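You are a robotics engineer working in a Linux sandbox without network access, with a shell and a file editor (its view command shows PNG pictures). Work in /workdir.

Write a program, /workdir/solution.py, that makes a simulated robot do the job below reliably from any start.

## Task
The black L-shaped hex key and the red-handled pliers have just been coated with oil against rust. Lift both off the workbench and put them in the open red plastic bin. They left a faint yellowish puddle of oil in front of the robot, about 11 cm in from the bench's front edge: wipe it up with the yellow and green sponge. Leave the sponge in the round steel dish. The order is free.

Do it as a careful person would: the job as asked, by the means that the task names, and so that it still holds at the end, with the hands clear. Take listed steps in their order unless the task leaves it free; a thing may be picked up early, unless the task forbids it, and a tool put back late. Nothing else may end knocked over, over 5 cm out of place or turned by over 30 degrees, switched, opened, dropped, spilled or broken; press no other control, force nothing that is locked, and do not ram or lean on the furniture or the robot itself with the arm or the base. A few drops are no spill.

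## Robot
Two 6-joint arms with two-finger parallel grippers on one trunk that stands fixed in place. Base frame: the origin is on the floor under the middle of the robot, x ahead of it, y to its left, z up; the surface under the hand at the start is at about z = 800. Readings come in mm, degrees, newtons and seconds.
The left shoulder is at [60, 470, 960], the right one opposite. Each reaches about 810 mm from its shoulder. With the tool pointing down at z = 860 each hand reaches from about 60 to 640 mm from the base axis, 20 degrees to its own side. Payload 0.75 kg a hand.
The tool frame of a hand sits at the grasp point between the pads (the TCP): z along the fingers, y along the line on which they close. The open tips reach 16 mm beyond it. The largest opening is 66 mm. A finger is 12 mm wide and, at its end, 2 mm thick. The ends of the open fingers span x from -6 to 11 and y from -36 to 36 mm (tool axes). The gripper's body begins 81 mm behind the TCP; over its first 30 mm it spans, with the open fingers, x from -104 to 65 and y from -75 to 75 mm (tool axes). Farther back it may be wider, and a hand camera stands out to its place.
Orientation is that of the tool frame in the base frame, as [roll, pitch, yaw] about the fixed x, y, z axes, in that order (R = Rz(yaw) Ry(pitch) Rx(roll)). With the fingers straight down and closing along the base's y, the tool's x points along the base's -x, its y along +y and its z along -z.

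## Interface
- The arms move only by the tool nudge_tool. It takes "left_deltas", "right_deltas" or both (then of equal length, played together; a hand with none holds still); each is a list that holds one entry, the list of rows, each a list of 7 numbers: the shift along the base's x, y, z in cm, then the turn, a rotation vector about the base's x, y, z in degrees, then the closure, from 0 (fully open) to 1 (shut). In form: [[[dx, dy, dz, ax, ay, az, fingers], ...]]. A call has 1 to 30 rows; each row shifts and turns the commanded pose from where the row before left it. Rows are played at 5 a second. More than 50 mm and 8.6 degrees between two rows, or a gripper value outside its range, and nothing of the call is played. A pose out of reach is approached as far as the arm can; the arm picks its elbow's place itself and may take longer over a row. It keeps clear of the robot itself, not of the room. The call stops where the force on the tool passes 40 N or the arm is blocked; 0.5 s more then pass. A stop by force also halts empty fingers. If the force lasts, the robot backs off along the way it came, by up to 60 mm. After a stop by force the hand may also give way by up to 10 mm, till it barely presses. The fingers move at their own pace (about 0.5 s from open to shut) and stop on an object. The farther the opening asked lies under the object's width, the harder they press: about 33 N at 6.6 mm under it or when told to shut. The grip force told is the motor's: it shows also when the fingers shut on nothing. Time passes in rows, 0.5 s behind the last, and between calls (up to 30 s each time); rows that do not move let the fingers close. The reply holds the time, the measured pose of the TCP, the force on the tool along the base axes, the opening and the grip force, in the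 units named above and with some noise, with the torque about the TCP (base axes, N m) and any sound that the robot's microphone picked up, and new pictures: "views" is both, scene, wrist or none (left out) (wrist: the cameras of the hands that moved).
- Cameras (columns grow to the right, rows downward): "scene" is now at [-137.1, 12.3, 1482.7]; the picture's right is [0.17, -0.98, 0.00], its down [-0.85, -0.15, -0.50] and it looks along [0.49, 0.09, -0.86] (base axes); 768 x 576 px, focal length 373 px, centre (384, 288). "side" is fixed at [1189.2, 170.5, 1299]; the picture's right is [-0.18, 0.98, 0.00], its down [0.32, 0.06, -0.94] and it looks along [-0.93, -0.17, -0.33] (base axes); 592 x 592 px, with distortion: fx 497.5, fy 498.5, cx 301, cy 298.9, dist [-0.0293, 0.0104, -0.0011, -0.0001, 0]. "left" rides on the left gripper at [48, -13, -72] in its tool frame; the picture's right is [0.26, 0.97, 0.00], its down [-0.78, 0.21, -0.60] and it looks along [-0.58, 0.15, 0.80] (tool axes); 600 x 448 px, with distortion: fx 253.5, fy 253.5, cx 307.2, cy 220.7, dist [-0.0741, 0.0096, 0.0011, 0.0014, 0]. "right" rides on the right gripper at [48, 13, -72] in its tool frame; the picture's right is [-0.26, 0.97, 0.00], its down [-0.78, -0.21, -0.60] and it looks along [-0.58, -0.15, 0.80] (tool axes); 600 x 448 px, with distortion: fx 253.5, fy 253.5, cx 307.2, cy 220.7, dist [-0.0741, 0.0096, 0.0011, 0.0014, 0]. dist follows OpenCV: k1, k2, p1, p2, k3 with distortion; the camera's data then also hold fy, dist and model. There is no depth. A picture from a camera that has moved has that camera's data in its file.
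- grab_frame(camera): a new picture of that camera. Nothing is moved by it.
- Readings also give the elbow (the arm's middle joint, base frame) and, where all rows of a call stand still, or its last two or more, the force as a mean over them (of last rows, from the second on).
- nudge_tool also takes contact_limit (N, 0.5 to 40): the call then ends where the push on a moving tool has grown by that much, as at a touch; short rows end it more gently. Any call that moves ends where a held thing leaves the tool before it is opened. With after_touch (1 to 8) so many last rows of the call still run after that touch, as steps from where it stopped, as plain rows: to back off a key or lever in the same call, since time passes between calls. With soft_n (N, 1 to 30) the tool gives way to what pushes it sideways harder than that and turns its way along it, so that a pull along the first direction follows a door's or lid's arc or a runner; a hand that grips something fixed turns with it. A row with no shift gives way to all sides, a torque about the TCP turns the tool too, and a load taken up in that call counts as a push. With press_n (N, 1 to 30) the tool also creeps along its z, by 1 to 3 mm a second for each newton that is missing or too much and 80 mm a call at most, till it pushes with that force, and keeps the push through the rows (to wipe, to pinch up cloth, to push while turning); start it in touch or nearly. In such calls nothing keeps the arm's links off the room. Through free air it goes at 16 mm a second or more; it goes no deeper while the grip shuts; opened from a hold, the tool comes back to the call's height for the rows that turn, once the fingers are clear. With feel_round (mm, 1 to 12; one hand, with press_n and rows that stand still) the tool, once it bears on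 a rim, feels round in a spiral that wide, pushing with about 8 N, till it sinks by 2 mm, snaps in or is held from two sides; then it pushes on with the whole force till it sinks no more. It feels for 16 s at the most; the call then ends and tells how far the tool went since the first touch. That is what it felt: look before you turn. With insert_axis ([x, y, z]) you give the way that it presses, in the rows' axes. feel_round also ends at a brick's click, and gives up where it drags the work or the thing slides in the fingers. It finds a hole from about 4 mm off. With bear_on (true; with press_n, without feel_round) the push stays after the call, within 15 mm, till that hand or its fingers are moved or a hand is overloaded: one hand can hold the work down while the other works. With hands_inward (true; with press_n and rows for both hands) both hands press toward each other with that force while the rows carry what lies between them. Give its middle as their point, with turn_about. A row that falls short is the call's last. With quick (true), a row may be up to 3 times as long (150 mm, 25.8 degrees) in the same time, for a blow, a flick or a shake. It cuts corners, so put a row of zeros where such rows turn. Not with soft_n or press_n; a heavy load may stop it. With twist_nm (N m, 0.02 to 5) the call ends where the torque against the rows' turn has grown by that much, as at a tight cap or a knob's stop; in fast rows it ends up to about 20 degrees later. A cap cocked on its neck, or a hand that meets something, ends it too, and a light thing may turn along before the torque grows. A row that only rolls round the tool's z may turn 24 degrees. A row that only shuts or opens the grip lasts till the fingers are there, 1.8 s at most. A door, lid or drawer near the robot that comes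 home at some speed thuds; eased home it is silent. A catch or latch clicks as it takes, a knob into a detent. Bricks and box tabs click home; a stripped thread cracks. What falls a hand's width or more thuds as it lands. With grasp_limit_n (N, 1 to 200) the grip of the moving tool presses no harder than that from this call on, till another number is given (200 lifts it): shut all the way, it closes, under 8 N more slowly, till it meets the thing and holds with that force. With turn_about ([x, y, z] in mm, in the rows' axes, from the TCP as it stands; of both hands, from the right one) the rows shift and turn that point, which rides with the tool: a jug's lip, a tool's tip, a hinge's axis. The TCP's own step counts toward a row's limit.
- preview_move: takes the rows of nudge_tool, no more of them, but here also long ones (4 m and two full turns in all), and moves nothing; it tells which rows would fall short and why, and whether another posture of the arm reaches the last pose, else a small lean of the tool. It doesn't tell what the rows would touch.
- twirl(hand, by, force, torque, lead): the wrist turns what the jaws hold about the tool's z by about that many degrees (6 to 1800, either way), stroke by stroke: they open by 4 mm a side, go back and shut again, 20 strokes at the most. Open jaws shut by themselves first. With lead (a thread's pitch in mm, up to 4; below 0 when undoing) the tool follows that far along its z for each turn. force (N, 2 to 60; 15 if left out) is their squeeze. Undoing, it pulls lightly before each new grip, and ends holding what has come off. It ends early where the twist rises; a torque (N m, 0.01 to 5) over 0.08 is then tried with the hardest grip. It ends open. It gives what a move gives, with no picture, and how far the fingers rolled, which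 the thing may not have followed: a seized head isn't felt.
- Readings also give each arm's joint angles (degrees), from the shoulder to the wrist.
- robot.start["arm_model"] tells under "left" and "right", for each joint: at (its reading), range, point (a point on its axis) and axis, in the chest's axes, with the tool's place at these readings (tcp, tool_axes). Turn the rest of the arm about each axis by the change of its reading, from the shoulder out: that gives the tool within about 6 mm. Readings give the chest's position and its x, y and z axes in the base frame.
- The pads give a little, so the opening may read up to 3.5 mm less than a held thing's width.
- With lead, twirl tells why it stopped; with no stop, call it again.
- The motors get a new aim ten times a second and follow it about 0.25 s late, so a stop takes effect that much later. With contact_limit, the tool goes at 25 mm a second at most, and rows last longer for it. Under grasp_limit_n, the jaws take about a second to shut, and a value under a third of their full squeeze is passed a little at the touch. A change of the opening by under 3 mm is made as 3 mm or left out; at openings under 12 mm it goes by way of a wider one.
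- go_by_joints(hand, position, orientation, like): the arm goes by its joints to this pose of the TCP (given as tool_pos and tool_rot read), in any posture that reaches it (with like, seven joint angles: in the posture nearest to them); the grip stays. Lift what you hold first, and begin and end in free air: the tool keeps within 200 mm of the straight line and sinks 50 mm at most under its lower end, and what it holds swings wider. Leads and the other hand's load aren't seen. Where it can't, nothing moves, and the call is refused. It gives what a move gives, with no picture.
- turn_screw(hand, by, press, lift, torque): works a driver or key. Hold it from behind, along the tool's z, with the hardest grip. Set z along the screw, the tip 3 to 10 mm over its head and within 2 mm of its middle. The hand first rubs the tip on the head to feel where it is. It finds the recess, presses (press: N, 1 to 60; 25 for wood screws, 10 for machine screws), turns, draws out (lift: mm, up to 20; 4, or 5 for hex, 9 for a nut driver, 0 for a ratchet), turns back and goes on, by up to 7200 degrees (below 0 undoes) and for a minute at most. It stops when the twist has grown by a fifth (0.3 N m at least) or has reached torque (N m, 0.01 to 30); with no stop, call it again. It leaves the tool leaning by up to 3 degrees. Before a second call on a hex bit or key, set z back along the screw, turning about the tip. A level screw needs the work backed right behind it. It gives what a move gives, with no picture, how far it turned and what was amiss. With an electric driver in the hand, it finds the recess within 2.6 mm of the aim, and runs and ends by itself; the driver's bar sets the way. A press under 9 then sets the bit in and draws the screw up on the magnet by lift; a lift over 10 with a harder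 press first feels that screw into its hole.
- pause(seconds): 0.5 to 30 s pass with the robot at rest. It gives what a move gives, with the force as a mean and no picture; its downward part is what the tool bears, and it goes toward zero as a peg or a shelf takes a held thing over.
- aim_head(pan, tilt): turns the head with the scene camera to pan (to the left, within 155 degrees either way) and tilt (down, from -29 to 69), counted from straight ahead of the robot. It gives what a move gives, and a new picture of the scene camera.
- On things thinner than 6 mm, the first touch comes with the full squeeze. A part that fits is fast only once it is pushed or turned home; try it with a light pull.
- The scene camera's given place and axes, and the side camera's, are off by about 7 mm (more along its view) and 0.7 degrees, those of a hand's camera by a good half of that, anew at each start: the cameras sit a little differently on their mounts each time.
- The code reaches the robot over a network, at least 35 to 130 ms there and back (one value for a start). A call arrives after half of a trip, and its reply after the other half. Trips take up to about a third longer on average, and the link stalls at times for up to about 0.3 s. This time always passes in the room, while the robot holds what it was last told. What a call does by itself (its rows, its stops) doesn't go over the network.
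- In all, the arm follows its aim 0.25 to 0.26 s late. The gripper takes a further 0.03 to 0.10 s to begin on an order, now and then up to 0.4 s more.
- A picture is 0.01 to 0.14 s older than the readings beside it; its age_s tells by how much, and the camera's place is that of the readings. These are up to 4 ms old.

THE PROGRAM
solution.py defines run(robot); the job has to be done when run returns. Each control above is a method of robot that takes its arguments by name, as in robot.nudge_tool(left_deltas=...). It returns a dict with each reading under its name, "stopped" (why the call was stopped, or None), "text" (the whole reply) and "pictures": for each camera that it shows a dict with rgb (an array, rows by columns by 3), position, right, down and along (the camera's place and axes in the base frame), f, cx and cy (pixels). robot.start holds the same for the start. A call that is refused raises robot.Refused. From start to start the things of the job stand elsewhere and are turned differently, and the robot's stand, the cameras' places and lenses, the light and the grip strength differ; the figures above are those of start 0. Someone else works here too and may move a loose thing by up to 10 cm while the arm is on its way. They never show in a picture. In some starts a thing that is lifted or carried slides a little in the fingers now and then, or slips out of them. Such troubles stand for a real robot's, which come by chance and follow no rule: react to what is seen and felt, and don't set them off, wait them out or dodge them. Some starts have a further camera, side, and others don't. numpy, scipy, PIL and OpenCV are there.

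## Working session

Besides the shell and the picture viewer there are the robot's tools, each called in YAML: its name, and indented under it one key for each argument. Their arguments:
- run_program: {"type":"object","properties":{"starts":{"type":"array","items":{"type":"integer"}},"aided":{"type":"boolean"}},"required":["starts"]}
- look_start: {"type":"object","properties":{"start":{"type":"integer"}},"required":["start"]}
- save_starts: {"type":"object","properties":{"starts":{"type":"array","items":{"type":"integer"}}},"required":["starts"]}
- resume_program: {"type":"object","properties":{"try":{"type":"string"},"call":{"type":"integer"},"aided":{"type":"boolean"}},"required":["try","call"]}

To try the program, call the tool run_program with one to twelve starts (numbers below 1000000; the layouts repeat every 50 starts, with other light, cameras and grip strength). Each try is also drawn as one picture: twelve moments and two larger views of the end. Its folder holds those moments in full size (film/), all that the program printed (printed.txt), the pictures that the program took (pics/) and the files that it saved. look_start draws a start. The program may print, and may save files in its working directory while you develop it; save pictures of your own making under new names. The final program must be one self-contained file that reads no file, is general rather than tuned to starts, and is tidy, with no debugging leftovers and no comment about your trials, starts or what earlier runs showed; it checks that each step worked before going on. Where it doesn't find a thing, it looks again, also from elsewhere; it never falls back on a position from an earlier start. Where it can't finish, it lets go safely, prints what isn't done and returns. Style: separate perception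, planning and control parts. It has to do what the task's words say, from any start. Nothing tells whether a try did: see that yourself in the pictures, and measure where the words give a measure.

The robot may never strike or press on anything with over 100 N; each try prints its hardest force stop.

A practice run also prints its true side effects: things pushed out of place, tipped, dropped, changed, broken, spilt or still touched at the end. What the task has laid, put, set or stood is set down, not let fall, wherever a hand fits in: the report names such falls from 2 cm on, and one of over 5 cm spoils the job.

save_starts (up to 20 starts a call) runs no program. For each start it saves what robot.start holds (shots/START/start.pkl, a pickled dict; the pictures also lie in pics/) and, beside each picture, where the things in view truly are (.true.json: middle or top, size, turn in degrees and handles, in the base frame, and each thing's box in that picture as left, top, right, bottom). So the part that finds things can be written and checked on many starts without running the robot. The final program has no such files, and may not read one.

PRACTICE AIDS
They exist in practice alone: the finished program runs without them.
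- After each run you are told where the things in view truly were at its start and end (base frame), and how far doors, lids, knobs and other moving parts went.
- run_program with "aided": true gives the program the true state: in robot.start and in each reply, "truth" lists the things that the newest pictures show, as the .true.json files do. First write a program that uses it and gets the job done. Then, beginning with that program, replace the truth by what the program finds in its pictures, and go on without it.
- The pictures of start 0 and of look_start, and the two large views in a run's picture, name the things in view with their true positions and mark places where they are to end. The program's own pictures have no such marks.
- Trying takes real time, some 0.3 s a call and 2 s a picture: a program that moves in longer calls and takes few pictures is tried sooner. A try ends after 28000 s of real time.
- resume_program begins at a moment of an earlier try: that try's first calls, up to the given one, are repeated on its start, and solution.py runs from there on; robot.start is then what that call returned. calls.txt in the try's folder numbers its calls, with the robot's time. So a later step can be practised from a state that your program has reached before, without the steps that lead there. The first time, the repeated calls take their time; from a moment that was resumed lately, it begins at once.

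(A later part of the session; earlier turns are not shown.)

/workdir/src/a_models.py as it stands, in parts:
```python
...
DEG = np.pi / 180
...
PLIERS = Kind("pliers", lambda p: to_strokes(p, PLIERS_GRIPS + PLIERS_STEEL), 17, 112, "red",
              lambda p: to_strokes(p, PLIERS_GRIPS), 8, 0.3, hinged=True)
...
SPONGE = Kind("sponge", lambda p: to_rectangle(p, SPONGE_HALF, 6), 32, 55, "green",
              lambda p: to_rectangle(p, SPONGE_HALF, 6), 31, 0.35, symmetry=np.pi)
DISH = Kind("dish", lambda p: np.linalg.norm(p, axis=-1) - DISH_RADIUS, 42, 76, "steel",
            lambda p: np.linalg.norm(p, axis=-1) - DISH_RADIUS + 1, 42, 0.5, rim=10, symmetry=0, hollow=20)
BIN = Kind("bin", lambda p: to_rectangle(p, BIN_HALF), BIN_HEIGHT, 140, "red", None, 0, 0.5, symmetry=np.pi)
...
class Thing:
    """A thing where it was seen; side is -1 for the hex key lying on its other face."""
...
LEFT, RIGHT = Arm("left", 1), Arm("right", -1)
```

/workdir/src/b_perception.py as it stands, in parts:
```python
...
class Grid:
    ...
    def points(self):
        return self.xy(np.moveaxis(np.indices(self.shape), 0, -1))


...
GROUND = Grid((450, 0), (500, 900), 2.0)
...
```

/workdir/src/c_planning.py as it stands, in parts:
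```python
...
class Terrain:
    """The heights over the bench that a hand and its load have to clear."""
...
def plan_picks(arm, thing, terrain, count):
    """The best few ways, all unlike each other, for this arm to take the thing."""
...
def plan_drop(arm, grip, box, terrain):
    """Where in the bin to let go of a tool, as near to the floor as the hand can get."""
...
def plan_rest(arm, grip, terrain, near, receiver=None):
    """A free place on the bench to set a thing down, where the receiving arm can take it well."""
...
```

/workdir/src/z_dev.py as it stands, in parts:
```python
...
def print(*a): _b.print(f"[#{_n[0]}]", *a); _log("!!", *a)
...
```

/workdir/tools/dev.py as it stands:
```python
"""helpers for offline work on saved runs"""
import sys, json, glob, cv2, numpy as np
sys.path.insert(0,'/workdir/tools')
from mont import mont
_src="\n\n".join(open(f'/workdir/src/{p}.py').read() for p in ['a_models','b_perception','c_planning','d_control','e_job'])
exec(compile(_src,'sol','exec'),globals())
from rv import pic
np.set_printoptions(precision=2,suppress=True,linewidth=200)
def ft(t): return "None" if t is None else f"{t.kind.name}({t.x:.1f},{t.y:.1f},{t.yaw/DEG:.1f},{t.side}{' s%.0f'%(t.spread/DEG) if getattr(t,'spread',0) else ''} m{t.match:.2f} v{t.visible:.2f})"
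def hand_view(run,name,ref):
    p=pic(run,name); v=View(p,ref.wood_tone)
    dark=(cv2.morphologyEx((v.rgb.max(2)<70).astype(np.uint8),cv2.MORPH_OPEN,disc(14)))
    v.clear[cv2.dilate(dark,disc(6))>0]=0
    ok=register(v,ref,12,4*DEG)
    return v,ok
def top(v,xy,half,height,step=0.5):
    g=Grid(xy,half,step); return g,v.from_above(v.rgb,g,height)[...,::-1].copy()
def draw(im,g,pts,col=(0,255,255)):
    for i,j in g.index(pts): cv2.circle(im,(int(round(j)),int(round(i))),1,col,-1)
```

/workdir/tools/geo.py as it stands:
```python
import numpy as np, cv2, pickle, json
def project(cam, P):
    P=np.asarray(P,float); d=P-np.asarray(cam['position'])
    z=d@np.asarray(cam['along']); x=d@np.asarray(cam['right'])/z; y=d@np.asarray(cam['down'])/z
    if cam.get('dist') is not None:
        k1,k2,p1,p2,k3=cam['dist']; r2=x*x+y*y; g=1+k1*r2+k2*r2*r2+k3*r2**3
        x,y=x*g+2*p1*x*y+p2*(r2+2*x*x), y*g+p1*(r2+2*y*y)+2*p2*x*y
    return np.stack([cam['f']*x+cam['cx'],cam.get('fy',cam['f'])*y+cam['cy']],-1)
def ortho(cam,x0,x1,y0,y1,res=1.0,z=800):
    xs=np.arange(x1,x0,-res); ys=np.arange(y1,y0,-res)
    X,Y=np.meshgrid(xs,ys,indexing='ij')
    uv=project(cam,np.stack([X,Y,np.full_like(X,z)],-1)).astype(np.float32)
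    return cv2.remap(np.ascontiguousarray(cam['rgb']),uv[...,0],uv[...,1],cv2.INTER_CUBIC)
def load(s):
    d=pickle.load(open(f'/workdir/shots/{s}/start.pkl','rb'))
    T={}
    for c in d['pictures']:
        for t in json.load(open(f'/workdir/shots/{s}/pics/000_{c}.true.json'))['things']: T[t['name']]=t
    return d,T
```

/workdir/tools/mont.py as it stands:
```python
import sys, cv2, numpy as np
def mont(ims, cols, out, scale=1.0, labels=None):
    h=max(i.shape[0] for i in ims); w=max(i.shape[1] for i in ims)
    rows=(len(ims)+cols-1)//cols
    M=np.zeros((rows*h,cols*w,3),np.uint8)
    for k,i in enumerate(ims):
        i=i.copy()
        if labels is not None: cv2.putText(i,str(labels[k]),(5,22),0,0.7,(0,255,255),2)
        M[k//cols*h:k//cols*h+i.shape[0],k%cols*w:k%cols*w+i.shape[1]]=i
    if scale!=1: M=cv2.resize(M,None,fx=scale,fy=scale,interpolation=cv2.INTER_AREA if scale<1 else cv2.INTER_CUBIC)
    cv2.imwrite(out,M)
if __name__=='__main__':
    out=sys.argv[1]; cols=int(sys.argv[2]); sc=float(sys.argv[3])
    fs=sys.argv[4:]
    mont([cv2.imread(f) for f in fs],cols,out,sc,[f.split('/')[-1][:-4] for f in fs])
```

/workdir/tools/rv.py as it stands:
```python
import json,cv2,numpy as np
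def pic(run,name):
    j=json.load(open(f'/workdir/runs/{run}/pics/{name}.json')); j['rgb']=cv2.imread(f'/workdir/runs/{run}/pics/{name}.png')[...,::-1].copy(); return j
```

```bash
cd /workdir; for s in 1 3 4; do echo "== $s"; grep -n "TAKE\|PUT\|WIPE\|!!\|STOP\|SEARCH\|press_n\|oil\|puddle" runs/009_start$s/log.txt | sed 's/the commanded pose is now.*//' | cut -c1-200; done
```

```text
== 1
6:TAKE left hex key at (42, 0) turn 180 lean -8 roll 16 open 38 cost 8.3 [419.3 125.  805.9] [356.2  15.4  -9.1]
61:PUT left hex key cost 3.6 [356.6 347.2 813.1] [396.5  12.4  -3.3]
130:TAKE left pliers at (-14, 0) turn 180 lean 16 roll 0 open 66 cost 15.9 [407.5 -32.  801.4] [180.  -0. -16.]
175:    #83 t121 left 4 rows [0. 0. 0.]  -> w 55.4 g 0.0 F [4.1, -8.8, 2.3] STOP stopped in row 1 (left hand): the force on the tool passed its limit at 40 N (the readings are from after the  
185:PUT left pliers cost 11.7 [355.4 304.8 834. ] [276.5   0.    0. ]
249:  puddle [330.5 -14.3] area 5668 strength 0.125
250:TAKE right sponge at (0, 0) turn 0 lean -8 roll 0 open 66 cost 0.3 [ 315.7 -155.2  813. ] [151.9   3.8   7.1]
293:WIPE right cost 0.1 [372.4 -95.  813. ] [45.   5.7 -5.7] [[[372.0, -95.0], [259.0, 18.0]], [[392.0, -75.0], [279.0, 38.0]], [[412.0, -55.0], [299.0, 58.0]]]
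316:    #152 t217 right 23 rows [0.2 0.7 0. ] {'press_n': 3, 'insert_axis': [0, 0, -1]} -> w 25.7 g 16.2 F [2.8, 18.7, 8.8]  
318:    #153 t222 right 24 rows [27.9  6.6 -0. ] {'press_n': 3, 'insert_axis': [0, 0, -1]} -> w 25.7 g 16.4 F [4.6, 19.5, 8.3]  
320:    #154 t228 right 24 rows [21.4 18.7 -0. ] {'press_n': 3, 'insert_axis': [0, 0, -1]} -> w 25.7 g 15.9 F [6.1, 21.5, 8.8]  
322:    #155 t233 right 23 rows [ 1.2 -0.7  0. ] {'press_n': 3, 'insert_axis': [0, 0, -1]} -> w 25.4 g 14.7 F [5.4, 22.3, 9.7]  
324:    #156 t238 right 24 rows [-16.9 -22.4  -0. ] {'press_n': 3, 'insert_axis': [0, 0, -1]} -> w 25.4 g 14.9 F [2.7, 19.3, 11.6]  
326:    #157 t244 right 24 rows [-21.7 -18.8  -0. ] {'press_n': 3, 'insert_axis': [0, 0, -1]} -> w 26.1 g 17.1 F [1.0, 18.1, 9.5]  
328:    #158 t249 right 23 rows [-1.1  0.8  0. ] {'press_n': 3, 'insert_axis': [0, 0, -1]} -> w 25.0 g 14.0 F [1.9, 18.1, 9.2]  
330:    #159 t255 right 24 rows [19.7 20.2  0. ] {'press_n': 3, 'insert_axis': [0, 0, -1]} -> w 25.0 g 13.8 F [3.5, 20.5, 9.5]  
332:    #160 t260 right 24 rows [21.5 19.5  0. ] {'press_n': 3, 'insert_axis': [0, 0, -1]} -> w 25.0 g 14.1 F [5.7, 19.3, 6.5]  
334:PUT right sponge cost 0.0 [ 491.9 -204.9  827. ] [60.   6.9 -4. ]
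406:  oil left 0 mm2; film max 0.015 mean -0.002 of 0.125
407:!! Done.
== 3
6:TAKE right hex key at (58, 0) turn 180 lean -24 roll 0 open 38 cost 17.3 [563.  -51.9 802. ] [390.6  12.2 -20.7]
53:PUT right hex key cost 11.9 [369.4  40.9 848.5] [270.6  20.    0.2]
120:!! Looking again: the pliers can't be reached.
121:!! Looking again: the pliers can't be reached.
122:!! Looking again: the pliers can't be reached.
129:  puddle [ 381.3 -109.4] area 4412 strength 0.064
130:TAKE right sponge at (0, 0) turn 180 lean -8 roll 0 open 66 cost 52.7 [ 405.5 -346.1  813. ] [284.7  -7.7  -2. ]
174:WIPE right cost 52.5 [ 315. -108.  813.] [450.   8.  -0.] [[[315.0, -108.0], [339.0, -108.0]], [[315.0, -135.0], [339.0, -135.0]]]
204:    #96 t148 right 5 rows [-0.6 -1.4 -0. ] {'press_n': 3, 'insert_axis': [0, 0, -1]} -> w 24.8 g 17.2 F [13.2, 14.6, 7.2]  
206:    #97 t150 right 6 rows [ -8.1 -25.7   0. ] {'press_n': 3, 'insert_axis': [0, 0, -1]} -> w 24.8 g 16.7 F [15.0, 15.1, 8.7]  
208:    #98 t152 right 5 rows [-0.5 -3.1 -0. ] {'press_n': 3, 'insert_axis': [0, 0, -1]} -> w 24.8 g 17.6 F [16.0, 15.5, 8.6]  
210:    #99 t154 right 6 rows [-0.2 27.3 -0. ] {'press_n': 3, 'insert_axis': [0, 0, -1]} -> w 24.8 g 16.8 F [16.3, 9.7, 8.7]  
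212:    #100 t155 right 5 rows [-2.4  7.3  0. ] {'press_n': 3, 'insert_axis': [0, 0, -1]} -> w 24.8 g 16.8 F [16.4, 8.7, 8.2]  
214:    #101 t157 right 6 rows [ -1.6 -26.7   0. ] {'press_n': 3, 'insert_axis': [0, 0, -1]} -> w 24.4 g 15.8 F [15.3, 15.1, 10.0]  
216:PUT right sponge cost 0.0 [ 549.8 -305.6  827. ] [465.    7.7   2.1]
285:  oil left 2472 mm2; film max 0.077 mean 0.029 of 0.064
286:TAKE right sponge at (0, 0) turn 180 lean -16 roll 0 open 66 cost 54.4 [ 561.5 -295.5  827. ] [104.9  15.5   4.1]
293:!! Looking again: something on the bench has moved.
294:SEARCH dish
340:!! Looking again: the dish can't be found.
341:SEARCH dish
385:!! Looking again: the dish can't be found.
386:SEARCH dish
434:!! Looking again: the dish can't be found.
437:!! Not done: the pliers in the bin, the oil wiped up, the sponge in the dish.
== 4
6:TAKE left hex key at (75, 0) turn 0 lean -24 roll 8 open 38 cost 13.5 [513.5  -7.  804.7] [307.8 -14.  -21. ]
14:!! Looking again: something on the bench has moved.
15:TAKE left hex key at (58, 0) turn 0 lean -16 roll 16 open 38 cost 14.0 [503.1   6.5 806.6] [307.8  -2.8 -22.5]
68:PUT left hex key cost 4.1 [483.2 178.5 816.2] [571.3 -12.    4.4]
143:TAKE right pliers at (-14, 0) turn 0 lean 0 roll 0 open 66 cost 16.6 [415.1 -86.6 800. ] [-0.4  0.   0. ]
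187:PUT right pliers cost 16.6 [280.   6. 800.] [90.  0.  0.]
217:TAKE left pliers at (-14, 0) turn 180 lean -16 roll 0 open 66 cost 10.4 [279.7   7.7 801.4] [270.3 -16.   -0.1]
283:PUT left pliers cost 9.6 [488.4 214.6 834. ] [271.3   0.    0. ]
349:  puddle [336.6 -67.5] area 5932 strength 0.108
350:TAKE right sponge at (0, 0) turn 180 lean 0 roll 0 open 66 cost 0.1 [ 377.8 -265.6  813. ] [353.8   0.    0. ]
389:WIPE right cost 0.1 [327.4  -6.  813. ] [390.   0.   0.] [[[327.0, -6.0], [399.0, -131.0]], [[294.0, 2.0], [378.0, -143.0]], [[272.0, -10.0], [356.0, -156.0]]]
414:    #195 t273 right 21 rows [ 0.3 -0.9 -0. ] {'press_n': 3, 'insert_axis': [0, 0, -1]} -> w 24.2 g 16.1 F [-7.0, -19.2, 6.5]  
416:    #196 t279 right 28 rows [-42.3  15.3   0. ] {'press_n': 3, 'insert_axis': [0, 0, -1]} -> w 24.3 g 16.3 F [-4.8, -20.0, 7.1]  
418:    #197 t285 right 26 rows [-21.2 -13.1  -0. ] {'press_n': 3, 'insert_axis': [0, 0, -1]} -> w 24.3 g 16.7 F [-3.9, -19.4, 7.1]  
420:    #198 t290 right 25 rows [ 0.6  0.1 -0. ] {'press_n': 3, 'insert_axis': [0, 0, -1]} -> w 24.3 g 16.4 F [-3.8, -18.4, 7.8]  
422:    #199 t296 right 26 rows [21.5 12.1  0. ] {'press_n': 3, 'insert_axis': [0, 0, -1]} -> w 24.2 g 16.8 F [-4.6, -19.9, 7.9]  
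424:    #200 t301 right 23 rows [33.1 -7.3 -0. ] {'press_n': 3, 'insert_axis': [0, 0, -1]} -> w 24.2 g 16.2 F [-5.8, -20.0, 7.7]  
426:    #201 t306 right 21 rows [-0.2 -0.1  0. ] {'press_n': 3, 'insert_axis': [0, 0, -1]} -> w 24.2 g 16.3 F [-6.1, -20.5, 8.3]  
428:    #202 t312 right 27 rows [-33.6   8.2  -0. ] {'press_n': 3, 'insert_axis': [0, 0, -1]} -> w 24.3 g 16.2 F [-5.1, -20.9, 9.4]  
430:    #203 t318 right 26 rows [-21.9 -12.5  -0. ] {'press_n': 3, 'insert_axis': [0, 0, -1]} -> w 24.3 g 16.4 F [-3.3, -17.9, 8.7]  
432:PUT right sponge cost 0.0 [ 524.8 -324.1  827. ] [270.   0.   0.]
496:  oil left 0 mm2; film max 0.008 mean -0.002 of 0.108
497:!! Done.
```

```bash
cd /workdir; f(){ sed -n "$2,$3p" runs/$1/log.txt | sed 's/ offs .*//; s/the commanded pose is now.*//' | cut -c1-260; }; f 009_start2 36 66; echo; f 009_start1 160 186
```

```text
  track hex key(482.1,45.8,0.5,-1 m0.88 v1.00) -> hex key(482.0,45.7,0.7,-1 m0.83 v1.00)
    #19 t38 left 2 rows [  0.1  -1.7 -15. ]  -> w 38.0 g 0.0 F [4.5, -4.3, 4.8]  
      goal [510.   46.  837.7] [-179.3   -7.8  -16.1] err [0.8 0.5 1.3] [ 0.3 -0.   0. ]
    #20 t39 left 2 rows [ -0.8  -0.5 -15. ]  -> w 38.0 g 0.1 F [2.8, -1.8, 5.5]  
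      goal [510.  46. 824.] [-179.3   -7.8  -16.1] err [ 0.5  0.7 -0.3] [0.3 0.4 0.2]
    #21 t40 left 1 rows [0. 0. 0.] {'views': 'wrist'} -> w 38.0 g 0.0 F [1.6, 0.2, 5.8]  
  look left ok=True shift [ 8.3 -2.6  0.9] twist [-1.5 -2.4  0.5] pose [509.9  46.9 823.2] [-179.4   -7.4  -15.6]
  track hex key(482.0,45.7,0.7,-1 m0.83 v1.00) -> hex key(482.9,45.9,0.5,-1 m0.81 v0.88)
    #22 t41 left 2 rows [  0.9  -0.6 -10.2]  -> w 38.0 g 0.1 F [4.5, -4.2, 6.6]  
      goal [510.9  46.1 813. ] [-179.5   -7.8  -16.1] err [-0.1 -0.8  1.1] [ 0.1 -0.1  0. ]
    #23 t42 left 2 rows [  0.1   0.8 -14.1]  -> w 38.4 g 0.8 F [5.5, -7.2, 10.9]  
      goal [510.9  46.1 800. ] [-179.5   -7.8  -16.1] err [-0.5 -0.2  3.4] [ 0.2 -0.2 -0.2]
    #24 t43 left 1 rows [ 0.6  0.2 -3.4]  -> w 38.4 g 1.2 F [-7.2, 7.2, 10.9]  
      goal [510.9  46.1 800. ] [-179.5   -7.8  -16.1] err [-0.5 -0.3  3.5] [ 0.1 -0.1 -0.3]
    #25 t44 left 1 rows [ 0.6  0.3 -3.4]  -> w 38.9 g 2.1 F [-23.0, 20.4, 13.5]  
      goal [510.9  46.1 800. ] [-179.5   -7.8  -16.1] err [-0.5 -0.6  3.4] [-0.3 -0.1 -0.3]
    #26 t45 left 1 rows [ 0.6  0.6 -3.3]  -> w 39.1 g 2.7 F [-23.5, 22.1, 15.2]  
      goal [510.9  46.1 800. ] [-179.5   -7.8  -16.1] err [-0.5 -0.9  3.4] [-0.3 -0.1 -0. ]
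    #27 t45 left 1 rows [ 0.5  0.9 -3.4]  -> w 39.1 g 2.3 F [-8.0, 6.4, 20.6]  
      goal [510.9  46.1 800. ] [-179.5   -7.8  -16.1] err [-0.3 -0.9  3.4] [ 0.2 -0.2  0. ]
    #28 t46 left 4 rows [0. 0. 0.]  -> w 30.6 g 0.0 F [0.8, -1.9, -0.8] STOP stopped in row 1 (left hand): the force on the tool passed its limit at 40 N (the readings are from after the  
    #29 t48 left 4 rows [0. 0. 0.]  -> w 8.5 g 25.3 F [-3.2, 3.0, -0.8]  
    #30 t49 left 2 rows [ 0.  0. 12.]  -> w 8.5 g 25.8 F [-6.9, 6.6, -4.2]  
      goal [510.6  44.3 815.2] [-179.4   -8.   -16.3] err [ -2.3   3.4 -11.2] [0.1 0.9 0.8]
    #31 t50 left 2 rows [ 2.1 -3.2 11.9]  -> w 8.5 g 25.9 F [-2.9, 2.4, -7.7]  
      goal [510.6  44.3 815.9] [-179.4   -8.   -16.3] err [-1.7  1.7 -9. ] [0.1 0.5 0.9]
    #32 t51 left 2 rows [ 1.5 -1.6 11.9]  -> w 8.5 g 25.9 F [-0.7, 1.5, -8.7]  
      goal [510.6  44.3 818.9] [-179.4   -8.   -16.3] err [ 1.2  0.7 -2. ] [ 0.1  0.2 -0. ]
    #33 t52 left 2 rows [-1.2 -0.6 12. ]  -> w 8.5 g 26.2 F [14.5, -15.3, -4.2]  
      goal [510.6  44.3 829. ] [-179.4   -8.   -16.3] err [ 2.5 -0.8  3.6] [-0.1 -0.2 -0.5]
PUT left hex key cost 5.9 [367.  282.5 828.7] [371.6  -7.8  -1.6]

    #76 t114 left 2 rows [ -1.1  -1.3 -15. ]  -> w 65.9 g 0.0 F [1.2, -0.8, 5.5]  
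      goal [403.5 -32.1 840. ] [-179.9    0.   -16. ] err [ 1.2 -0.3  8.2] [ 0.1 -0.4 -0.2]
    #77 t115 left 2 rows [ -1.2   0.2 -15. ]  -> w 65.9 g 0.1 F [-10.1, 18.4, 0.8]  
      goal [403.5 -32.1 833.2] [-179.9    0.   -16. ] err [-0.4  1.  -3.4] [0.  0.4 0.2]
    #78 t116 left 1 rows [0. 0. 0.] {'views': 'wrist'} -> w 65.9 g 0.0 F [-12.8, 25.3, -0.4]  
  look left ok=True shift [ 2.8 -0.7  1. ] twist [ 2.4 -1.9 -2.4] pose [403.6 -31.9 828.6] [-179.9    0.3  -15.5]
  track pliers(417.5,-32.0,0.1,1 s0 m0.87 v1.00) -> pliers(417.4,-32.6,0.1,1 s0 m0.86 v1.00)
    #79 t117 left 1 rows [-0.3 -0.6 -7.6]  -> w 65.9 g 0.1 F [3.8, -6.9, 3.9]  
      goal [403.4 -32.6 821. ] [-179.9    0.   -16. ] err [ 0.7 -0.9  1.9] [ 0.1 -0.1 -0.2]
    #80 t118 left 2 rows [ -0.7   0.9 -15. ]  -> w 65.9 g 0.0 F [3.2, -5.2, 4.7]  
      goal [403.4 -32.6 807.9] [-179.9    0.   -16. ] err [-0.2 -0.7  2.6] [ 0.  -0.4 -0.3]
    #81 t120 left 2 rows [  0.3   0.6 -13. ]  -> w 65.9 g 0.1 F [-13.5, 22.3, 9.1]  
      goal [403.4 -32.6 797.4] [-179.9    0.   -16. ] err [-1.  -0.8  6.2] [-0.  -0.2 -0.1]
    #82 t120 left 1 rows [ 1.   0.8 -6.1]  -> w 65.9 g 0.3 F [1.5, -9.5, 17.7]  
      goal [403.4 -32.6 797.4] [-179.9    0.   -16. ] err [-0.8 -0.9  6. ] [-0.  -0.2 -0.1]
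    #83 t121 left 4 rows [0. 0. 0.]  -> w 55.4 g 0.0 F [4.1, -8.8, 2.3] STOP stopped in row 1 (left hand): the force on the tool passed its limit at 40 N (the readings are from after the  
    #84 t123 left 4 rows [0. 0. 0.]  -> w 48.0 g 29.1 F [3.5, -4.7, 1.4]  
    #85 t124 left 2 rows [ 0.  0. 12.]  -> w 48.0 g 28.6 F [-7.6, 14.8, -5.0]  
      goal [403.7 -32.7 815.7] [-180.1    0.   -16.3] err [ -1.6   2.6 -10.7] [0.2 0.8 0.5]
    #86 t125 left 2 rows [ 1.5 -2.4 11.9]  -> w 48.0 g 28.9 F [5.3, -10.5, -6.2]  
      goal [403.7 -32.7 817. ] [-180.1    0.   -16.3] err [-1.1  1.5 -7.5] [0.1 0.6 0.5]
    #87 t126 left 2 rows [ 1.  -1.3 11.9]  -> w 48.0 g 29.0 F [5.3, -10.8, -8.5]  
      goal [403.7 -32.7 821.5] [-180.1    0.   -16.3] err [-0.4 -0.  -5.9] [-0.4  0.5  0.4]
    #88 t127 left 2 rows [ 0.3  0.1 11.9]  -> w 48.0 g 29.2 F [10.1, -16.8, -6.8]  
      goal [403.7 -32.7 827.6] [-180.1    0.   -16.3] err [ 1.5 -1.6  1.8] [ 0.1 -0.3 -0.2]
PUT left pliers cost 11.7 [355.4 304.8 834. ] [276.5   0.    0. ]
    #89 t128 left 2 rows [ 0.  0. 12.]  -> w 48.0 g 29.1 F [-0.3, 1.1, -10.8]  
```

View /workdir/runs/009_start3/film.png

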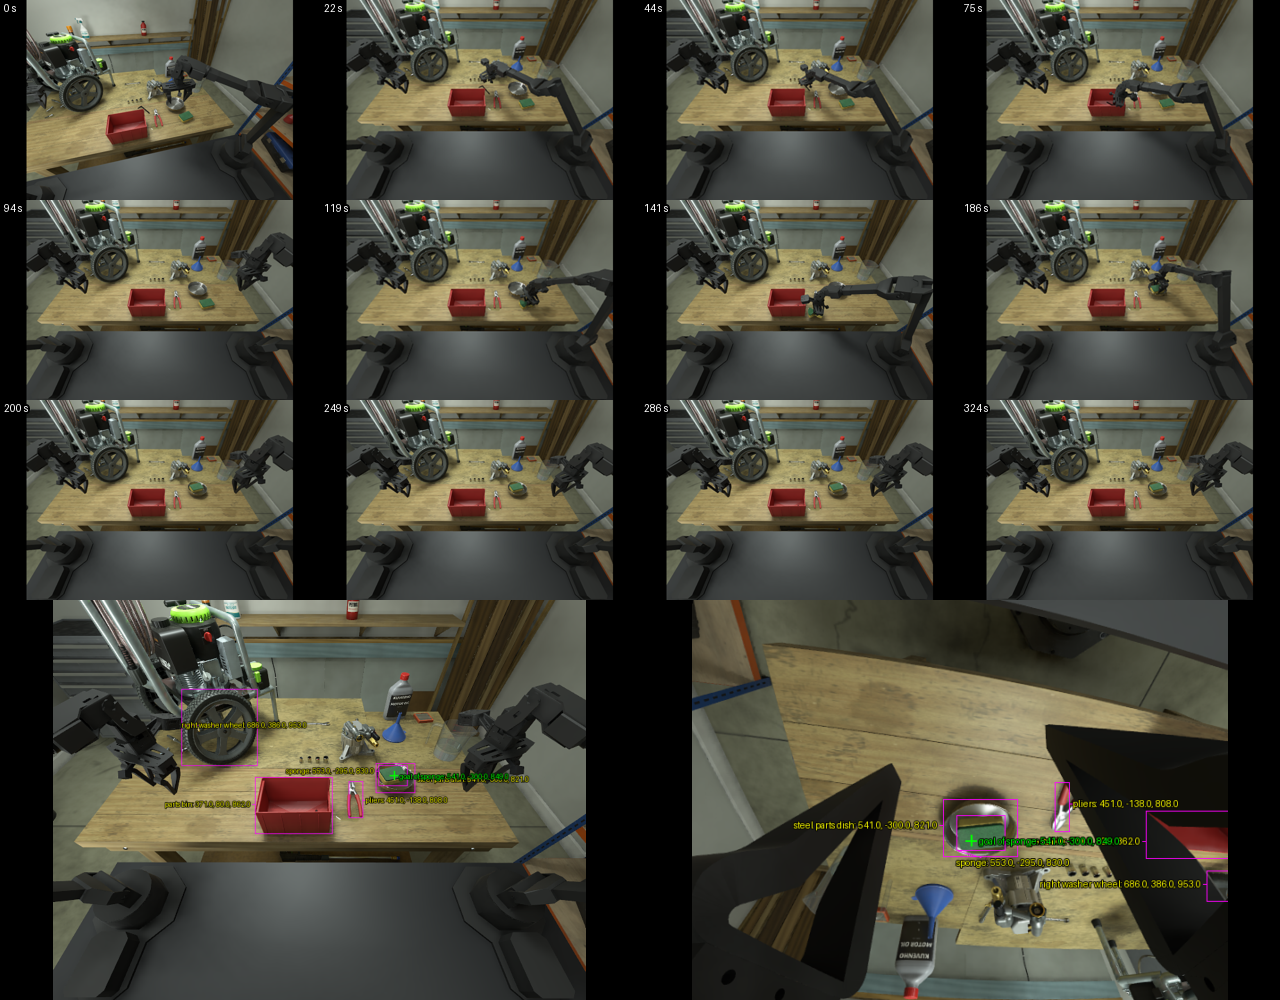

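```bash
cd /workdir; sed -n "1,14p;50,130p" runs/009_start3/log.txt | grep -v "^      goal" | sed 's/ offs .*//; s/the commanded pose is now.*//' | cut -c1-260; cat tools/t_plan.py; ls runs/009_start3 runs/009_start3/pics | head -40
```

```text
    #1 t2 left 7 rows [-128.6  -91.1  -10.7]  -> w 66.0 g 0.0 F [9.3, -3.3, 5.5]  
    #2 t5 right 8 rows [ -20.  -173.   -15.8]  -> w 66.0 g 0.2 F [11.4, 6.1, 7.6]  
  survey #4 moved=True bin(381.0,83.1,270.6,1 m1.00 v1.00) sponge(405.5,-346.1,104.7,1 m0.58 v1.00) dish(549.8,-305.6,4.4,1 m0.74 v1.00) pliers(482.0,-131.1,-0.1,1 s0 m0.69 v1.00) hex key(613.0,-22.4,210.6,-1 m0.79 v0.90)
TAKE right hex key at (58, 0) turn 180 lean -24 roll 0 open 38 cost 17.3 [563.  -51.9 802. ] [390.6  12.2 -20.7]
    #6 t16 right 18 rows [ 289.7  323.3 -174.9]  -> w 66.0 g 0.1 F [-21.1, -19.5, -2.4]  
  track sponge(405.5,-346.1,104.7,1 m0.58 v1.00) -> sponge(404.3,-345.1,104.8,1 m0.59 v0.99)
  track dish(549.8,-305.6,4.4,1 m0.74 v1.00) -> dish(547.5,-302.5,5.5,1 m0.86 v0.29)
  track pliers(482.0,-131.1,-0.1,1 s0 m0.69 v1.00) -> pliers(481.4,-131.1,-0.2,1 s0 m0.65 v1.00)
  track hex key(613.0,-22.4,210.6,-1 m0.79 v0.90) -> hex key(612.9,-22.5,210.6,-1 m0.78 v0.76)
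  survey #7 moved=False 
    #8 t20 right 1 rows [0. 0. 0.] {'views': 'wrist'} -> w 66.0 g 0.1 F [-15.7, -15.4, -0.9]  
    #26 t41 right 2 rows [-0.1 -0.7 12. ]  -> w 8.2 g 33.1 F [23.2, 19.6, -6.6]  
PUT right hex key cost 11.9 [369.4  40.9 848.5] [270.6  20.    0.2]
    #27 t42 right 2 rows [ 0.  0. 12.]  -> w 8.2 g 33.1 F [-0.4, -0.5, -9.9]  
    #28 t44 right 2 rows [ 2.6  2.3 12. ]  -> w 8.2 g 33.2 F [-1.1, -1.8, -10.4]  
    #29 t44 right 2 rows [-0.8 -0.2 12. ]  -> w 8.2 g 32.9 F [0.7, 0.6, -10.1]  
    #30 t46 right 2 rows [-0.3 -0.8 12. ]  -> w 8.2 g 33.2 F [-0.9, -0.4, -10.4]  
    #31 t48 right 8 rows [ -3.1  -3.  153.2]  -> w 8.2 g 33.1 F [-0.6, -1.1, -9.4]  
    #32 t53 right 24 rows [-205.8   79.3  -18.7]  -> w 8.2 g 32.8 F [-9.3, -13.9, -5.7]  
  track sponge(405.5,-346.1,104.7,1 m0.58 v1.00) -> sponge(405.5,-346.1,104.7,1 m0.58 v1.00)
  track dish(549.8,-305.6,4.4,1 m0.74 v1.00) -> dish(549.8,-305.6,4.4,1 m0.74 v1.00)
  track pliers(482.0,-131.1,-0.1,1 s0 m0.69 v1.00) -> pliers(481.0,-131.2,-0.2,1 s0 m0.69 v1.00)
  survey #33 moved=False 
    #34 t57 right 1 rows [0. 0. 0.] {'views': 'wrist'} -> w 8.2 g 32.9 F [-6.2, -10.9, -3.2]  
  look right ok=False shift [13.   1.1  0.1] twist [-1.1 -2.8 -0.1] pose [ 367.5   38.2 1037.6] [-89.5  15.6  -0.3]
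    #35 t58 right 3 rows [  1.7   1.2 -16.1]  -> w 8.2 g 33.0 F [20.1, 28.8, 7.3]  
    #36 t59 right 2 rows [  1.5  -2.4 -15. ]  -> w 8.2 g 32.9 F [20.2, 28.4, 5.8]  
    #37 t60 right 2 rows [ -0.8   0.9 -15. ]  -> w 8.2 g 33.1 F [18.8, 26.4, 5.0]  
    #38 t61 right 2 rows [ -1.3   1.6 -14.9]  -> w 8.2 g 33.1 F [17.7, 24.6, 4.2]  
    #39 t62 right 2 rows [  0.8   1.3 -15. ]  -> w 8.2 g 33.1 F [12.1, 16.5, 3.4]  
    #40 t63 right 2 rows [  0.2  -0.4 -14.9]  -> w 8.2 g 32.8 F [7.1, 10.5, 6.1]  
    #41 t64 right 2 rows [  1.1   1.4 -14.9]  -> w 8.2 g 33.3 F [-0.9, -1.4, 2.5]  
    #42 t65 right 2 rows [  0.1  -0.1 -14.9]  -> w 8.2 g 33.4 F [3.5, 4.0, 6.2]  
    #43 t66 right 2 rows [  0.4  -0.8 -15. ]  -> w 8.2 g 33.2 F [3.2, 3.8, 6.2]  
    #44 t68 right 2 rows [  1.1  -0.7 -15. ]  -> w 8.2 g 32.7 F [3.0, 3.9, 6.1]  
    #45 t69 right 2 rows [ -0.3  -0.2 -15. ]  -> w 8.2 g 32.9 F [2.4, 4.4, 6.0]  
  track sponge(405.5,-346.1,104.7,1 m0.58 v1.00) -> sponge(405.5,-346.1,104.7,1 m0.58 v1.00)
  track dish(549.8,-305.6,4.4,1 m0.74 v1.00) -> dish(549.8,-305.6,4.4,1 m0.74 v1.00)
  track pliers(482.0,-131.1,-0.1,1 s0 m0.69 v1.00) -> pliers(474.1,-131.0,-0.1,1 s0 m0.78 v0.72)
  survey #46 moved=False 
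    #47 t72 right 2 rows [ -0.5   0.5 -15. ]  -> w 8.2 g 33.0 F [5.2, 3.5, 5.3]  
    #48 t74 right 2 rows [ -0.8   0.5 -15. ]  -> w 8.2 g 33.2 F [11.1, 10.1, 13.4]  
    #49 t75 right 2 rows [  0.3  -1.6 -14.9]  -> w 8.2 g 32.8 F [-1.7, -5.5, 19.8]  
    #50 t77 right 4 rows [0. 0. 0.]  -> w 22.2 g 0.1 F [8.5, 11.6, 4.6]  
    #51 t78 right 2 rows [ 0.  0. 12.]  -> w 22.2 g 0.0 F [-10.5, -13.3, 5.8]  
    #52 t79 right 2 rows [ 0.6  2.8 11.9]  -> w 22.2 g 0.0 F [-13.5, -18.6, -1.3]  
    #53 t80 right 2 rows [ 1.9  4.3 11.8]  -> w 22.2 g 0.1 F [-0.6, -1.3, -0.1]  
    #54 t81 right 2 rows [ 1.8  1.7 11.9]  -> w 22.2 g 0.1 F [-6.0, -8.3, -5.9]  
    #55 t82 right 2 rows [ 0.1 -0.9 11.9]  -> w 22.2 g 0.1 F [-2.0, -1.2, -9.0]  
    #56 t84 right 6 rows [  1.3   0.  115.9]  -> w 22.2 g 0.0 F [-4.2, -3.9, -8.8]  
    #57 t84 right 1 rows [0. 0. 0.] {'views': 'wrist'} -> w 22.2 g 0.1 F [-3.0, -3.8, -8.4]  
  look right ok=True shift [10.3  3.2  0.9] twist [-1.8 -1.1 -0.1] pose [373.2  51.7 981. ] [-89.7  21.2   1.5]
  in bin hex key True hex key(363.1,9.5,95.1,-1 m0.89 v0.82)
!! Looking again: the pliers can't be reached.
!! Looking again: the pliers can't be reached.
!! Looking again: the pliers can't be reached.
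    #58 t92 right 18 rows [-105.  -420.6  101.8]  -> w 22.2 g 0.0 F [11.6, 5.2, 7.7]  
  track sponge(405.5,-346.1,104.7,1 m0.58 v1.00) -> sponge(405.3,-346.1,104.6,1 m0.57 v1.00)
  track dish(549.8,-305.6,4.4,1 m0.74 v1.00) -> dish(550.1,-306.0,3.7,1 m0.73 v1.00)
  track pliers(482.0,-131.1,-0.1,1 s0 m0.69 v1.00) -> pliers(481.4,-131.2,-0.3,1 s0 m0.69 v1.00)
  survey #59 moved=False 
  puddle [ 381.3 -109.4] area 4412 strength 0.064
TAKE right sponge at (0, 0) turn 180 lean -8 roll 0 open 66 cost 52.7 [ 405.5 -346.1  813. ] [284.7  -7.7  -2. ]
import sys,time
sys.path.insert(0,'tools')
from geo import load
exec("\n".join(open(f'src/{p}.py').read() for p in ['a_models','b_perception','c_planning']))
np.set_printoptions(precision=0,suppress=True,linewidth=200)
def fg(p):
    if not p: return 'NONE'
    g=p.grip; return f"{p.arm.name[0]} {g.hold.point} t{g.turn/DEG:.0f} l{g.lean/DEG:.0f} r{g.roll/DEG:.0f} o{g.opening} c{p.cost:.1f}"
def things_of(T):
    c=T['sponge']['corners']; e=np.diff(np.array(c)[:3,:2],axis=0); e=e[np.argmax(np.linalg.norm(e,axis=1))]
    out={}
    for k,n,loc,yaw,side in ((BIN,'parts bin',(0,0),T['parts bin']['yaw']-90,1),(KEY,'hex key',(53,16.5),T['hex key']['yaw']+90,-1),(PLIERS,'pliers',(-17,-7),T['pliers']['yaw'],1),(SPONGE,'sponge',(0,0),np.degrees(np.arctan2(e[1],e[0])),1),(DISH,'steel parts dish',(0,0),0,1)):
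        t=Thing(k,0,0,yaw*DEG,side); out[k]=Thing(k,*(T[n]['centre'][:2]-t.world(loc)),yaw*DEG,side)
    return out
if __name__=='__main__':
  for s in map(int,sys.argv[1:]):
    d,T=load(s); th=things_of(T)
    ground=[((GROUND.points[...,0]>222)&(GROUND.points[...,0]<900)).astype(np.float32),np.zeros(GROUND.shape,np.float32)]
    oil=th[PLIERS].world(np.array([-97,22])+Grid((0,0),40,5).points.reshape(-1,2)); oil=oil[np.linalg.norm(oil-oil.mean(0),axis=1)<42]
    out=f'{s:2d}'
    for kind in (KEY,PLIERS):
        t0=time.time(); thing=th.pop(kind); terrain=Terrain(*ground,th.values())
        picks=[p for arm in (LEFT,RIGHT) for p in plan_picks(arm,thing,terrain,5)]
        res=[(p,plan_delivery(p.arm,p.grip,th[BIN],terrain,thing.xy)) for p in picks]
        if not res: out+=' | NO PICK'; continue
        p,q=min(res,key=lambda r:r[0].cost+r[1].cost)
        out+=f" | {fg(p)} -> {q.cost:.1f} "+(f"{'bin' if th[BIN].distance(q.pose[:2])<0 else 'relay'} {q.pose[:3]} {q.pose[3:]/DEG}" if q else '')+f" {time.time()-t0:.0f}s"
    t0=time.time(); thing=th.pop(SPONGE); terrain=Terrain(*ground,th.values())
    res=[(p,plan_wipe(p.arm,p.grip,oil,terrain),plan_dish(p.arm,p.grip,th[DISH],terrain)) for arm in (LEFT,RIGHT) for p in plan_picks(arm,thing,terrain,10)]
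    p,w,q=min(res,key=lambda r:sum(x.cost for x in r))
    print(out,f"| {fg(p)} wipe {w.cost:.1f} dish {q.cost:.1f} {time.time()-t0:.0f}s",flush=True)
runs/009_start3:
calls.txt
film
film.png
ground.png
log.txt
oil1.png
oil2.png
pics
printed.txt
solution.py

runs/009_start3/pics:
000_left.json
000_left.png
000_right.json
000_right.png
000_scene.json
000_scene.png
000_side.json
000_side.png
003_scene.json
003_scene.png
004_scene.json
004_scene.png
005_scene.json
005_scene.png
008_scene.json
008_scene.png
009_right.json
009_right.png
015_right.json
015_right.png
019_right.json
019_right.png
040_scene.json
040_scene.png
041_right.json
041_right.png
055_scene.json
```

View /workdir/runs/009_start3/ground.png

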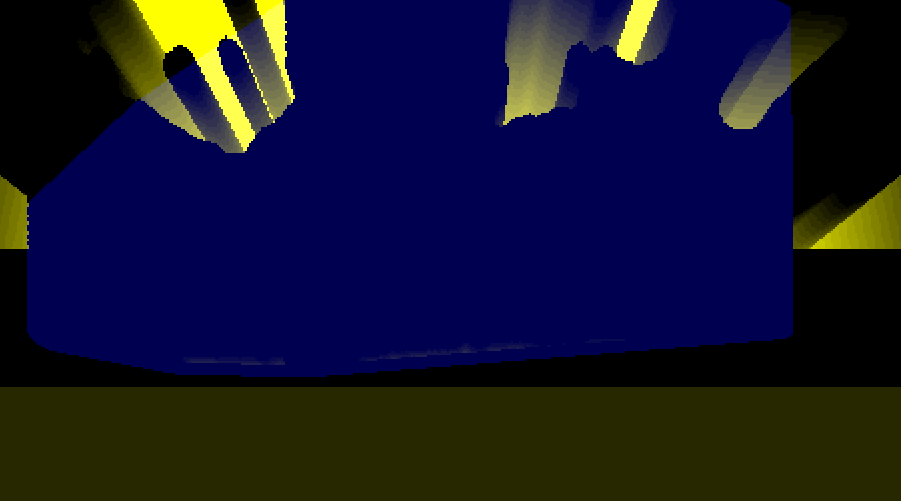

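```bash
cd /workdir; cat > /tmp/t.py <<'E'
import sys; sys.path.insert(0,'tools')
from dev import *
def fg(p):
    if not p: return 'NONE'
    g=p.grip; return f"{p.arm.name[0]} {g.hold.point} t{g.turn/DEG:.0f} l{g.lean/DEG:.0f} r{g.roll/DEG:.0f} o{g.opening} c{p.cost:.1f}"
box=Thing(BIN,381,83.1,270.6*DEG); pl=Thing(PLIERS,482,-131.1,0)
th=[box,Thing(SPONGE,405.5,-346.1,104.7*DEG),Thing(DISH,549.8,-305.6,0)]
ground=[((GROUND.points[...,0]>222)&(GROUND.points[...,0]<900)).astype(np.float32),np.zeros(GROUND.shape,np.float32)]
T=Terrain(*ground,th)
for arm in (LEFT,RIGHT):
    for p in plan_picks(arm,pl,T,8):
        d=plan_drop(arm,p.grip,box,T); r=plan_rest(arm,p.grip,T,pl.xy,arm.other)
        print(fg(p),'drop',d.cost,'relay',r.cost,r.pose)
E
python3 /tmp/t.py; python3 tools/t_plan.py 3
```

```text
r (-14, 0) t0 l0 r0 o66 c0.6 drop inf relay 3.7795111477686976 [ 263.62 -113.52  800.      1.83    0.      0.  ]
r (-14, 0) t0 l-8 r0 o66 c0.7 drop inf relay 3.7795111477686976 [ 263.62 -113.52  800.7     1.83    0.13    0.04]
r (-14, 0) t180 l0 r0 o66 c1.1 drop inf relay 3.8743872119907374 [ 260.   -106.    800.      7.85    0.      0.  ]
r (-14, 0) t180 l8 r0 o66 c1.3 drop inf relay 3.8743872119907374 [ 260.   -106.    800.7     7.85   -0.14    0.  ]
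r (-14, 0) t0 l-16 r0 o66 c1.3 drop inf relay 3.7795111477686976 [ 263.62 -113.52  801.38    1.83    0.27    0.07]
r (-14, 0) t0 l8 r0 o66 c1.5 drop inf relay 4.279511147768698 [ 263.62 -113.52  800.7     1.83   -0.13   -0.04]
r (-14, 0) t180 l16 r0 o66 c1.8 drop inf relay 4.1458314641144245 [ 263.62 -113.52  801.38    4.97    0.27    0.07]
r (-14, 0) t180 l-8 r0 o66 c2.2 drop inf relay 3.8743872119907374 [ 260.   -106.    800.7     7.85    0.14   -0.  ]
 3 | r (75, 0) t180 l-16 r8 o38 c7.1 -> 11.6 bin [366.  56. 854.] [-89.  20.  -8.] 1s | r (-14, 0) t0 l0 r0 o66 c0.5 -> 20.5 relay [ 260. -114.  800.] [90.  0.  0.] 1s | r (0, 0) t0 l-8 r0 o66 c0.7 wipe 2.0 dish 0.0 0s
```

```bash
cd /workdir; for s in 1 2 4; do echo == $s; awk '/^PUT left pliers/{p=1} p{print} /in bin pliers/{p=0}' runs/009_start$s/log.txt | sed 's/ offs .*//; s/the commanded pose is now.*//' | grep -v track | cut -c1-200 | awk '/survey/{n++} n>=2' | head -16; done; echo; awk '/^PUT right hex/{p=1} p{print} /in bin hex/{p=0}' runs/009_start3/log.txt | sed 's/ offs .*//; s/the commanded pose is now.*//' | grep -v track | cut -c1-200 | awk '/survey/{n++} n>=2' | head -10
```

```text
== 1
  survey #107 moved=False 
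    #108 t152 left 2 rows [ -1.2  -0.3 -15. ]  -> w 48.0 g 28.5 F [2.3, 0.0, 4.1]  
      goal [355.4 304.8 845.3] [-83.5   0.    0. ] err [0.5 0.9 0.6] [ 0.2  0.  -0. ]
    #109 t153 left 2 rows [ -0.6  -0.9 -15. ]  -> w 48.0 g 28.4 F [5.2, 0.8, 22.9]  
      goal [355.4 304.8 830.9] [-83.5   0.    0. ] err [ 1.7 -1.2  6.3] [-0.5 -0.4 -0.4]
    #110 t155 left 4 rows [0. 0. 0.]  -> w 57.7 g 0.1 F [4.8, -1.0, 24.5]  
    #111 t156 left 2 rows [ 0.  0. 12.]  -> w 57.7 g 0.0 F [2.0, 0.2, -1.6]  
      goal [357.4 303.2 849.3] [-84.   -0.6  -0.5] err [ -3.4   2.3 -11.9] [0.4 0.6 0.9]
    #112 t157 left 2 rows [ 3.1 -2.1 12. ]  -> w 57.7 g 0.1 F [-1.0, 1.2, -9.6]  
      goal [357.4 303.2 849.4] [-84.   -0.6  -0.5] err [-4.2  3.5 -7.8] [0.3 1.  1.1]
    #113 t158 left 2 rows [ 3.9 -3.2 12.1]  -> w 57.7 g 0.1 F [-0.3, 0.9, -9.4]  
      goal [357.4 303.2 853.6] [-84.   -0.6  -0.5] err [ 1.1 -0.   0.2] [-0.   0.2  0.1]
    #114 t159 left 2 rows [-1.1  0.1 12. ]  -> w 57.7 g 0.1 F [-0.8, -0.4, -9.2]  
      goal [357.4 303.2 865.9] [-84.   -0.6  -0.5] err [-0.2 -2.  -0.4] [-0.1 -0.3 -0.3]
    #115 t161 left 6 rows [  0.3   1.9 110.5]  -> w 57.7 g 0.2 F [-0.3, -0.1, -8.4]  
      goal [357.4 303.2 976. ] [-84.   -0.6  -0.5] err [ 3.6 -3.2 -1.9] [-0.3 -0.2  0.3]
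== 2
  survey #172 moved=False 
    #173 t249 left 2 rows [  0.3  -0.2 -15. ]  -> w 47.8 g 25.7 F [2.4, -1.8, 4.9]  
      goal [355.7 286.2 846.2] [71.6  0.   0. ] err [0.2 0.3 0.3] [0.  0.2 0.3]
    #174 t250 left 2 rows [ -0.2  -0.2 -15. ]  -> w 47.8 g 25.9 F [1.6, -1.4, 9.3]  
      goal [355.7 286.2 831.5] [71.6  0.   0. ] err [ 1.5 -0.6  2.1] [-0.1 -0.3 -0.4]
    #175 t251 left 2 rows [ -1.4   0.5 -12.6]  -> w 47.8 g 26.2 F [-3.1, 2.5, 21.7]  
      goal [355.7 286.2 821. ] [71.6  0.   0. ] err [ 6.3 -2.7 10.6] [ 0.1 -1.  -1.7]
    #176 t253 left 4 rows [0. 0. 0.]  -> w 58.0 g 0.1 F [-4.0, 2.4, 22.5]  
    #177 t254 left 2 rows [ 0.  0. 12.]  -> w 58.0 g 0.0 F [-2.7, 2.4, 5.7]  
      goal [362.4 283.3 843.4] [71.7 -1.1 -1.9] err [ -4.7   2.2 -10.3] [-0.1  0.7  1.1]
    #178 t255 left 2 rows [ 4.4 -2.  12. ]  -> w 58.0 g 0.1 F [-3.0, 1.0, -5.4]  
      goal [362.4 283.3 845.1] [71.7 -1.1 -1.9] err [ -6.7   2.9 -11.1] [-0.1  1.   1.9]
    #179 t256 left 2 rows [ 6.2 -2.6 12. ]  -> w 58.0 g 0.2 F [-2.4, 1.1, -9.9]  
      goal [362.4 283.3 846. ] [71.7 -1.1 -1.9] err [-3.5  2.2 -4.7] [-0.1  0.5  1.1]
    #180 t257 left 2 rows [ 3.2 -2.1 12. ]  -> w 58.0 g 0.0 F [-1.0, 2.0, -9.6]  
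      goal [362.4 283.3 853.3] [71.7 -1.1 -1.9] err [ 1.4 -0.5 -0.1] [ 0.4 -0.1 -0.3]
== 4
  survey #150 moved=False 
    #151 t214 left 2 rows [ -0.6  -0.7 -15. ]  -> w 48.1 g 33.0 F [4.5, -2.3, 3.6]  
      goal [488.4 214.6 846.8] [-88.7   0.    0. ] err [-0.   0.5 -1.5] [-0.1  0.1 -0.2]
    #152 t215 left 2 rows [  0.1  -0.5 -15. ]  -> w 48.1 g 33.0 F [8.2, -3.6, 22.1]  
      goal [488.4 214.6 830.4] [-88.7   0.    0. ] err [ 1.4 -1.8 13.7] [-0.8 -0.7 -0.7]
    #153 t217 left 4 rows [0. 0. 0.]  -> w 58.1 g 0.0 F [-6.0, 5.3, 16.0]  
    #154 t218 left 2 rows [ 0.  0. 12.]  -> w 58.1 g 0.1 F [-11.3, 9.1, 2.2]  
      goal [490.2 211.9 856.3] [-89.6  -1.1  -0.9] err [ -2.6   2.9 -12.6] [1.3 0.7 0.7]
    #155 t219 left 2 rows [ 2.3 -2.7 12. ]  -> w 58.1 g 0.0 F [-9.0, 7.1, -2.1]  
      goal [490.2 211.9 855.7] [-89.6  -1.1  -0.9] err [-2.8  2.4 -9.7] [-0.1  0.7  1.1]
    #156 t220 left 2 rows [ 2.5 -2.2 12. ]  -> w 58.1 g 0.0 F [-4.3, 3.7, -6.5]  
      goal [490.2 211.9 858. ] [-89.6  -1.1  -0.9] err [-1.5  0.7 -9.2] [-0.2  0.8  0.9]
    #157 t221 left 2 rows [ 1.3 -0.5 12. ]  -> w 58.1 g 0.1 F [1.0, -0.3, -8.2]  
      goal [490.2 211.9 860.8] [-89.6  -1.1  -0.9] err [-1.3 -0.8 -4.2] [-0.1  0.2  0.5]
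    #158 t222 left 2 rows [ 1.2  0.9 12. ]  -> w 58.1 g 0.1 F [-1.8, 1.0, -8.8]  
      goal [490.2 211.9 868.6] [-89.6  -1.1  -0.9] err [ 0.1 -1.7 -1.2] [-0.1 -0.   0.1]

  survey #46 moved=False 
    #47 t72 right 2 rows [ -0.5   0.5 -15. ]  -> w 8.2 g 33.0 F [5.2, 3.5, 5.3]  
      goal [369.4  40.9 862.6] [-89.4  20.    0.2] err [ 0.8 -0.6 -0.9] [-0.2 -0.2 -0. ]
    #48 t74 right 2 rows [ -0.8   0.5 -15. ]  -> w 8.2 g 33.2 F [11.1, 10.1, 13.4]  
      goal [369.4  40.9 846.6] [-89.4  20.    0.2] err [-0.2  1.7  4.1] [-0.2  0.5 -0.1]
    #49 t75 right 2 rows [  0.3  -1.6 -14.9]  -> w 8.2 g 32.8 F [-1.7, -5.5, 19.8]  
      goal [369.4  40.9 835.8] [-89.4  20.    0.2] err [ 0.5  3.  15.9] [-0.2  1.4 -0.2]
    #50 t77 right 4 rows [0. 0. 0.]  -> w 22.2 g 0.1 F [8.5, 11.6, 4.6]  
    #51 t78 right 2 rows [ 0.  0. 12.]  -> w 22.2 g 0.0 F [-10.5, -13.3, 5.8]  
      goal [369.8  44.4 863.9] [-89.5  21.6   0. ] err [ -0.6  -3.  -13. ] [-0.9 -0.9  0.1]
```

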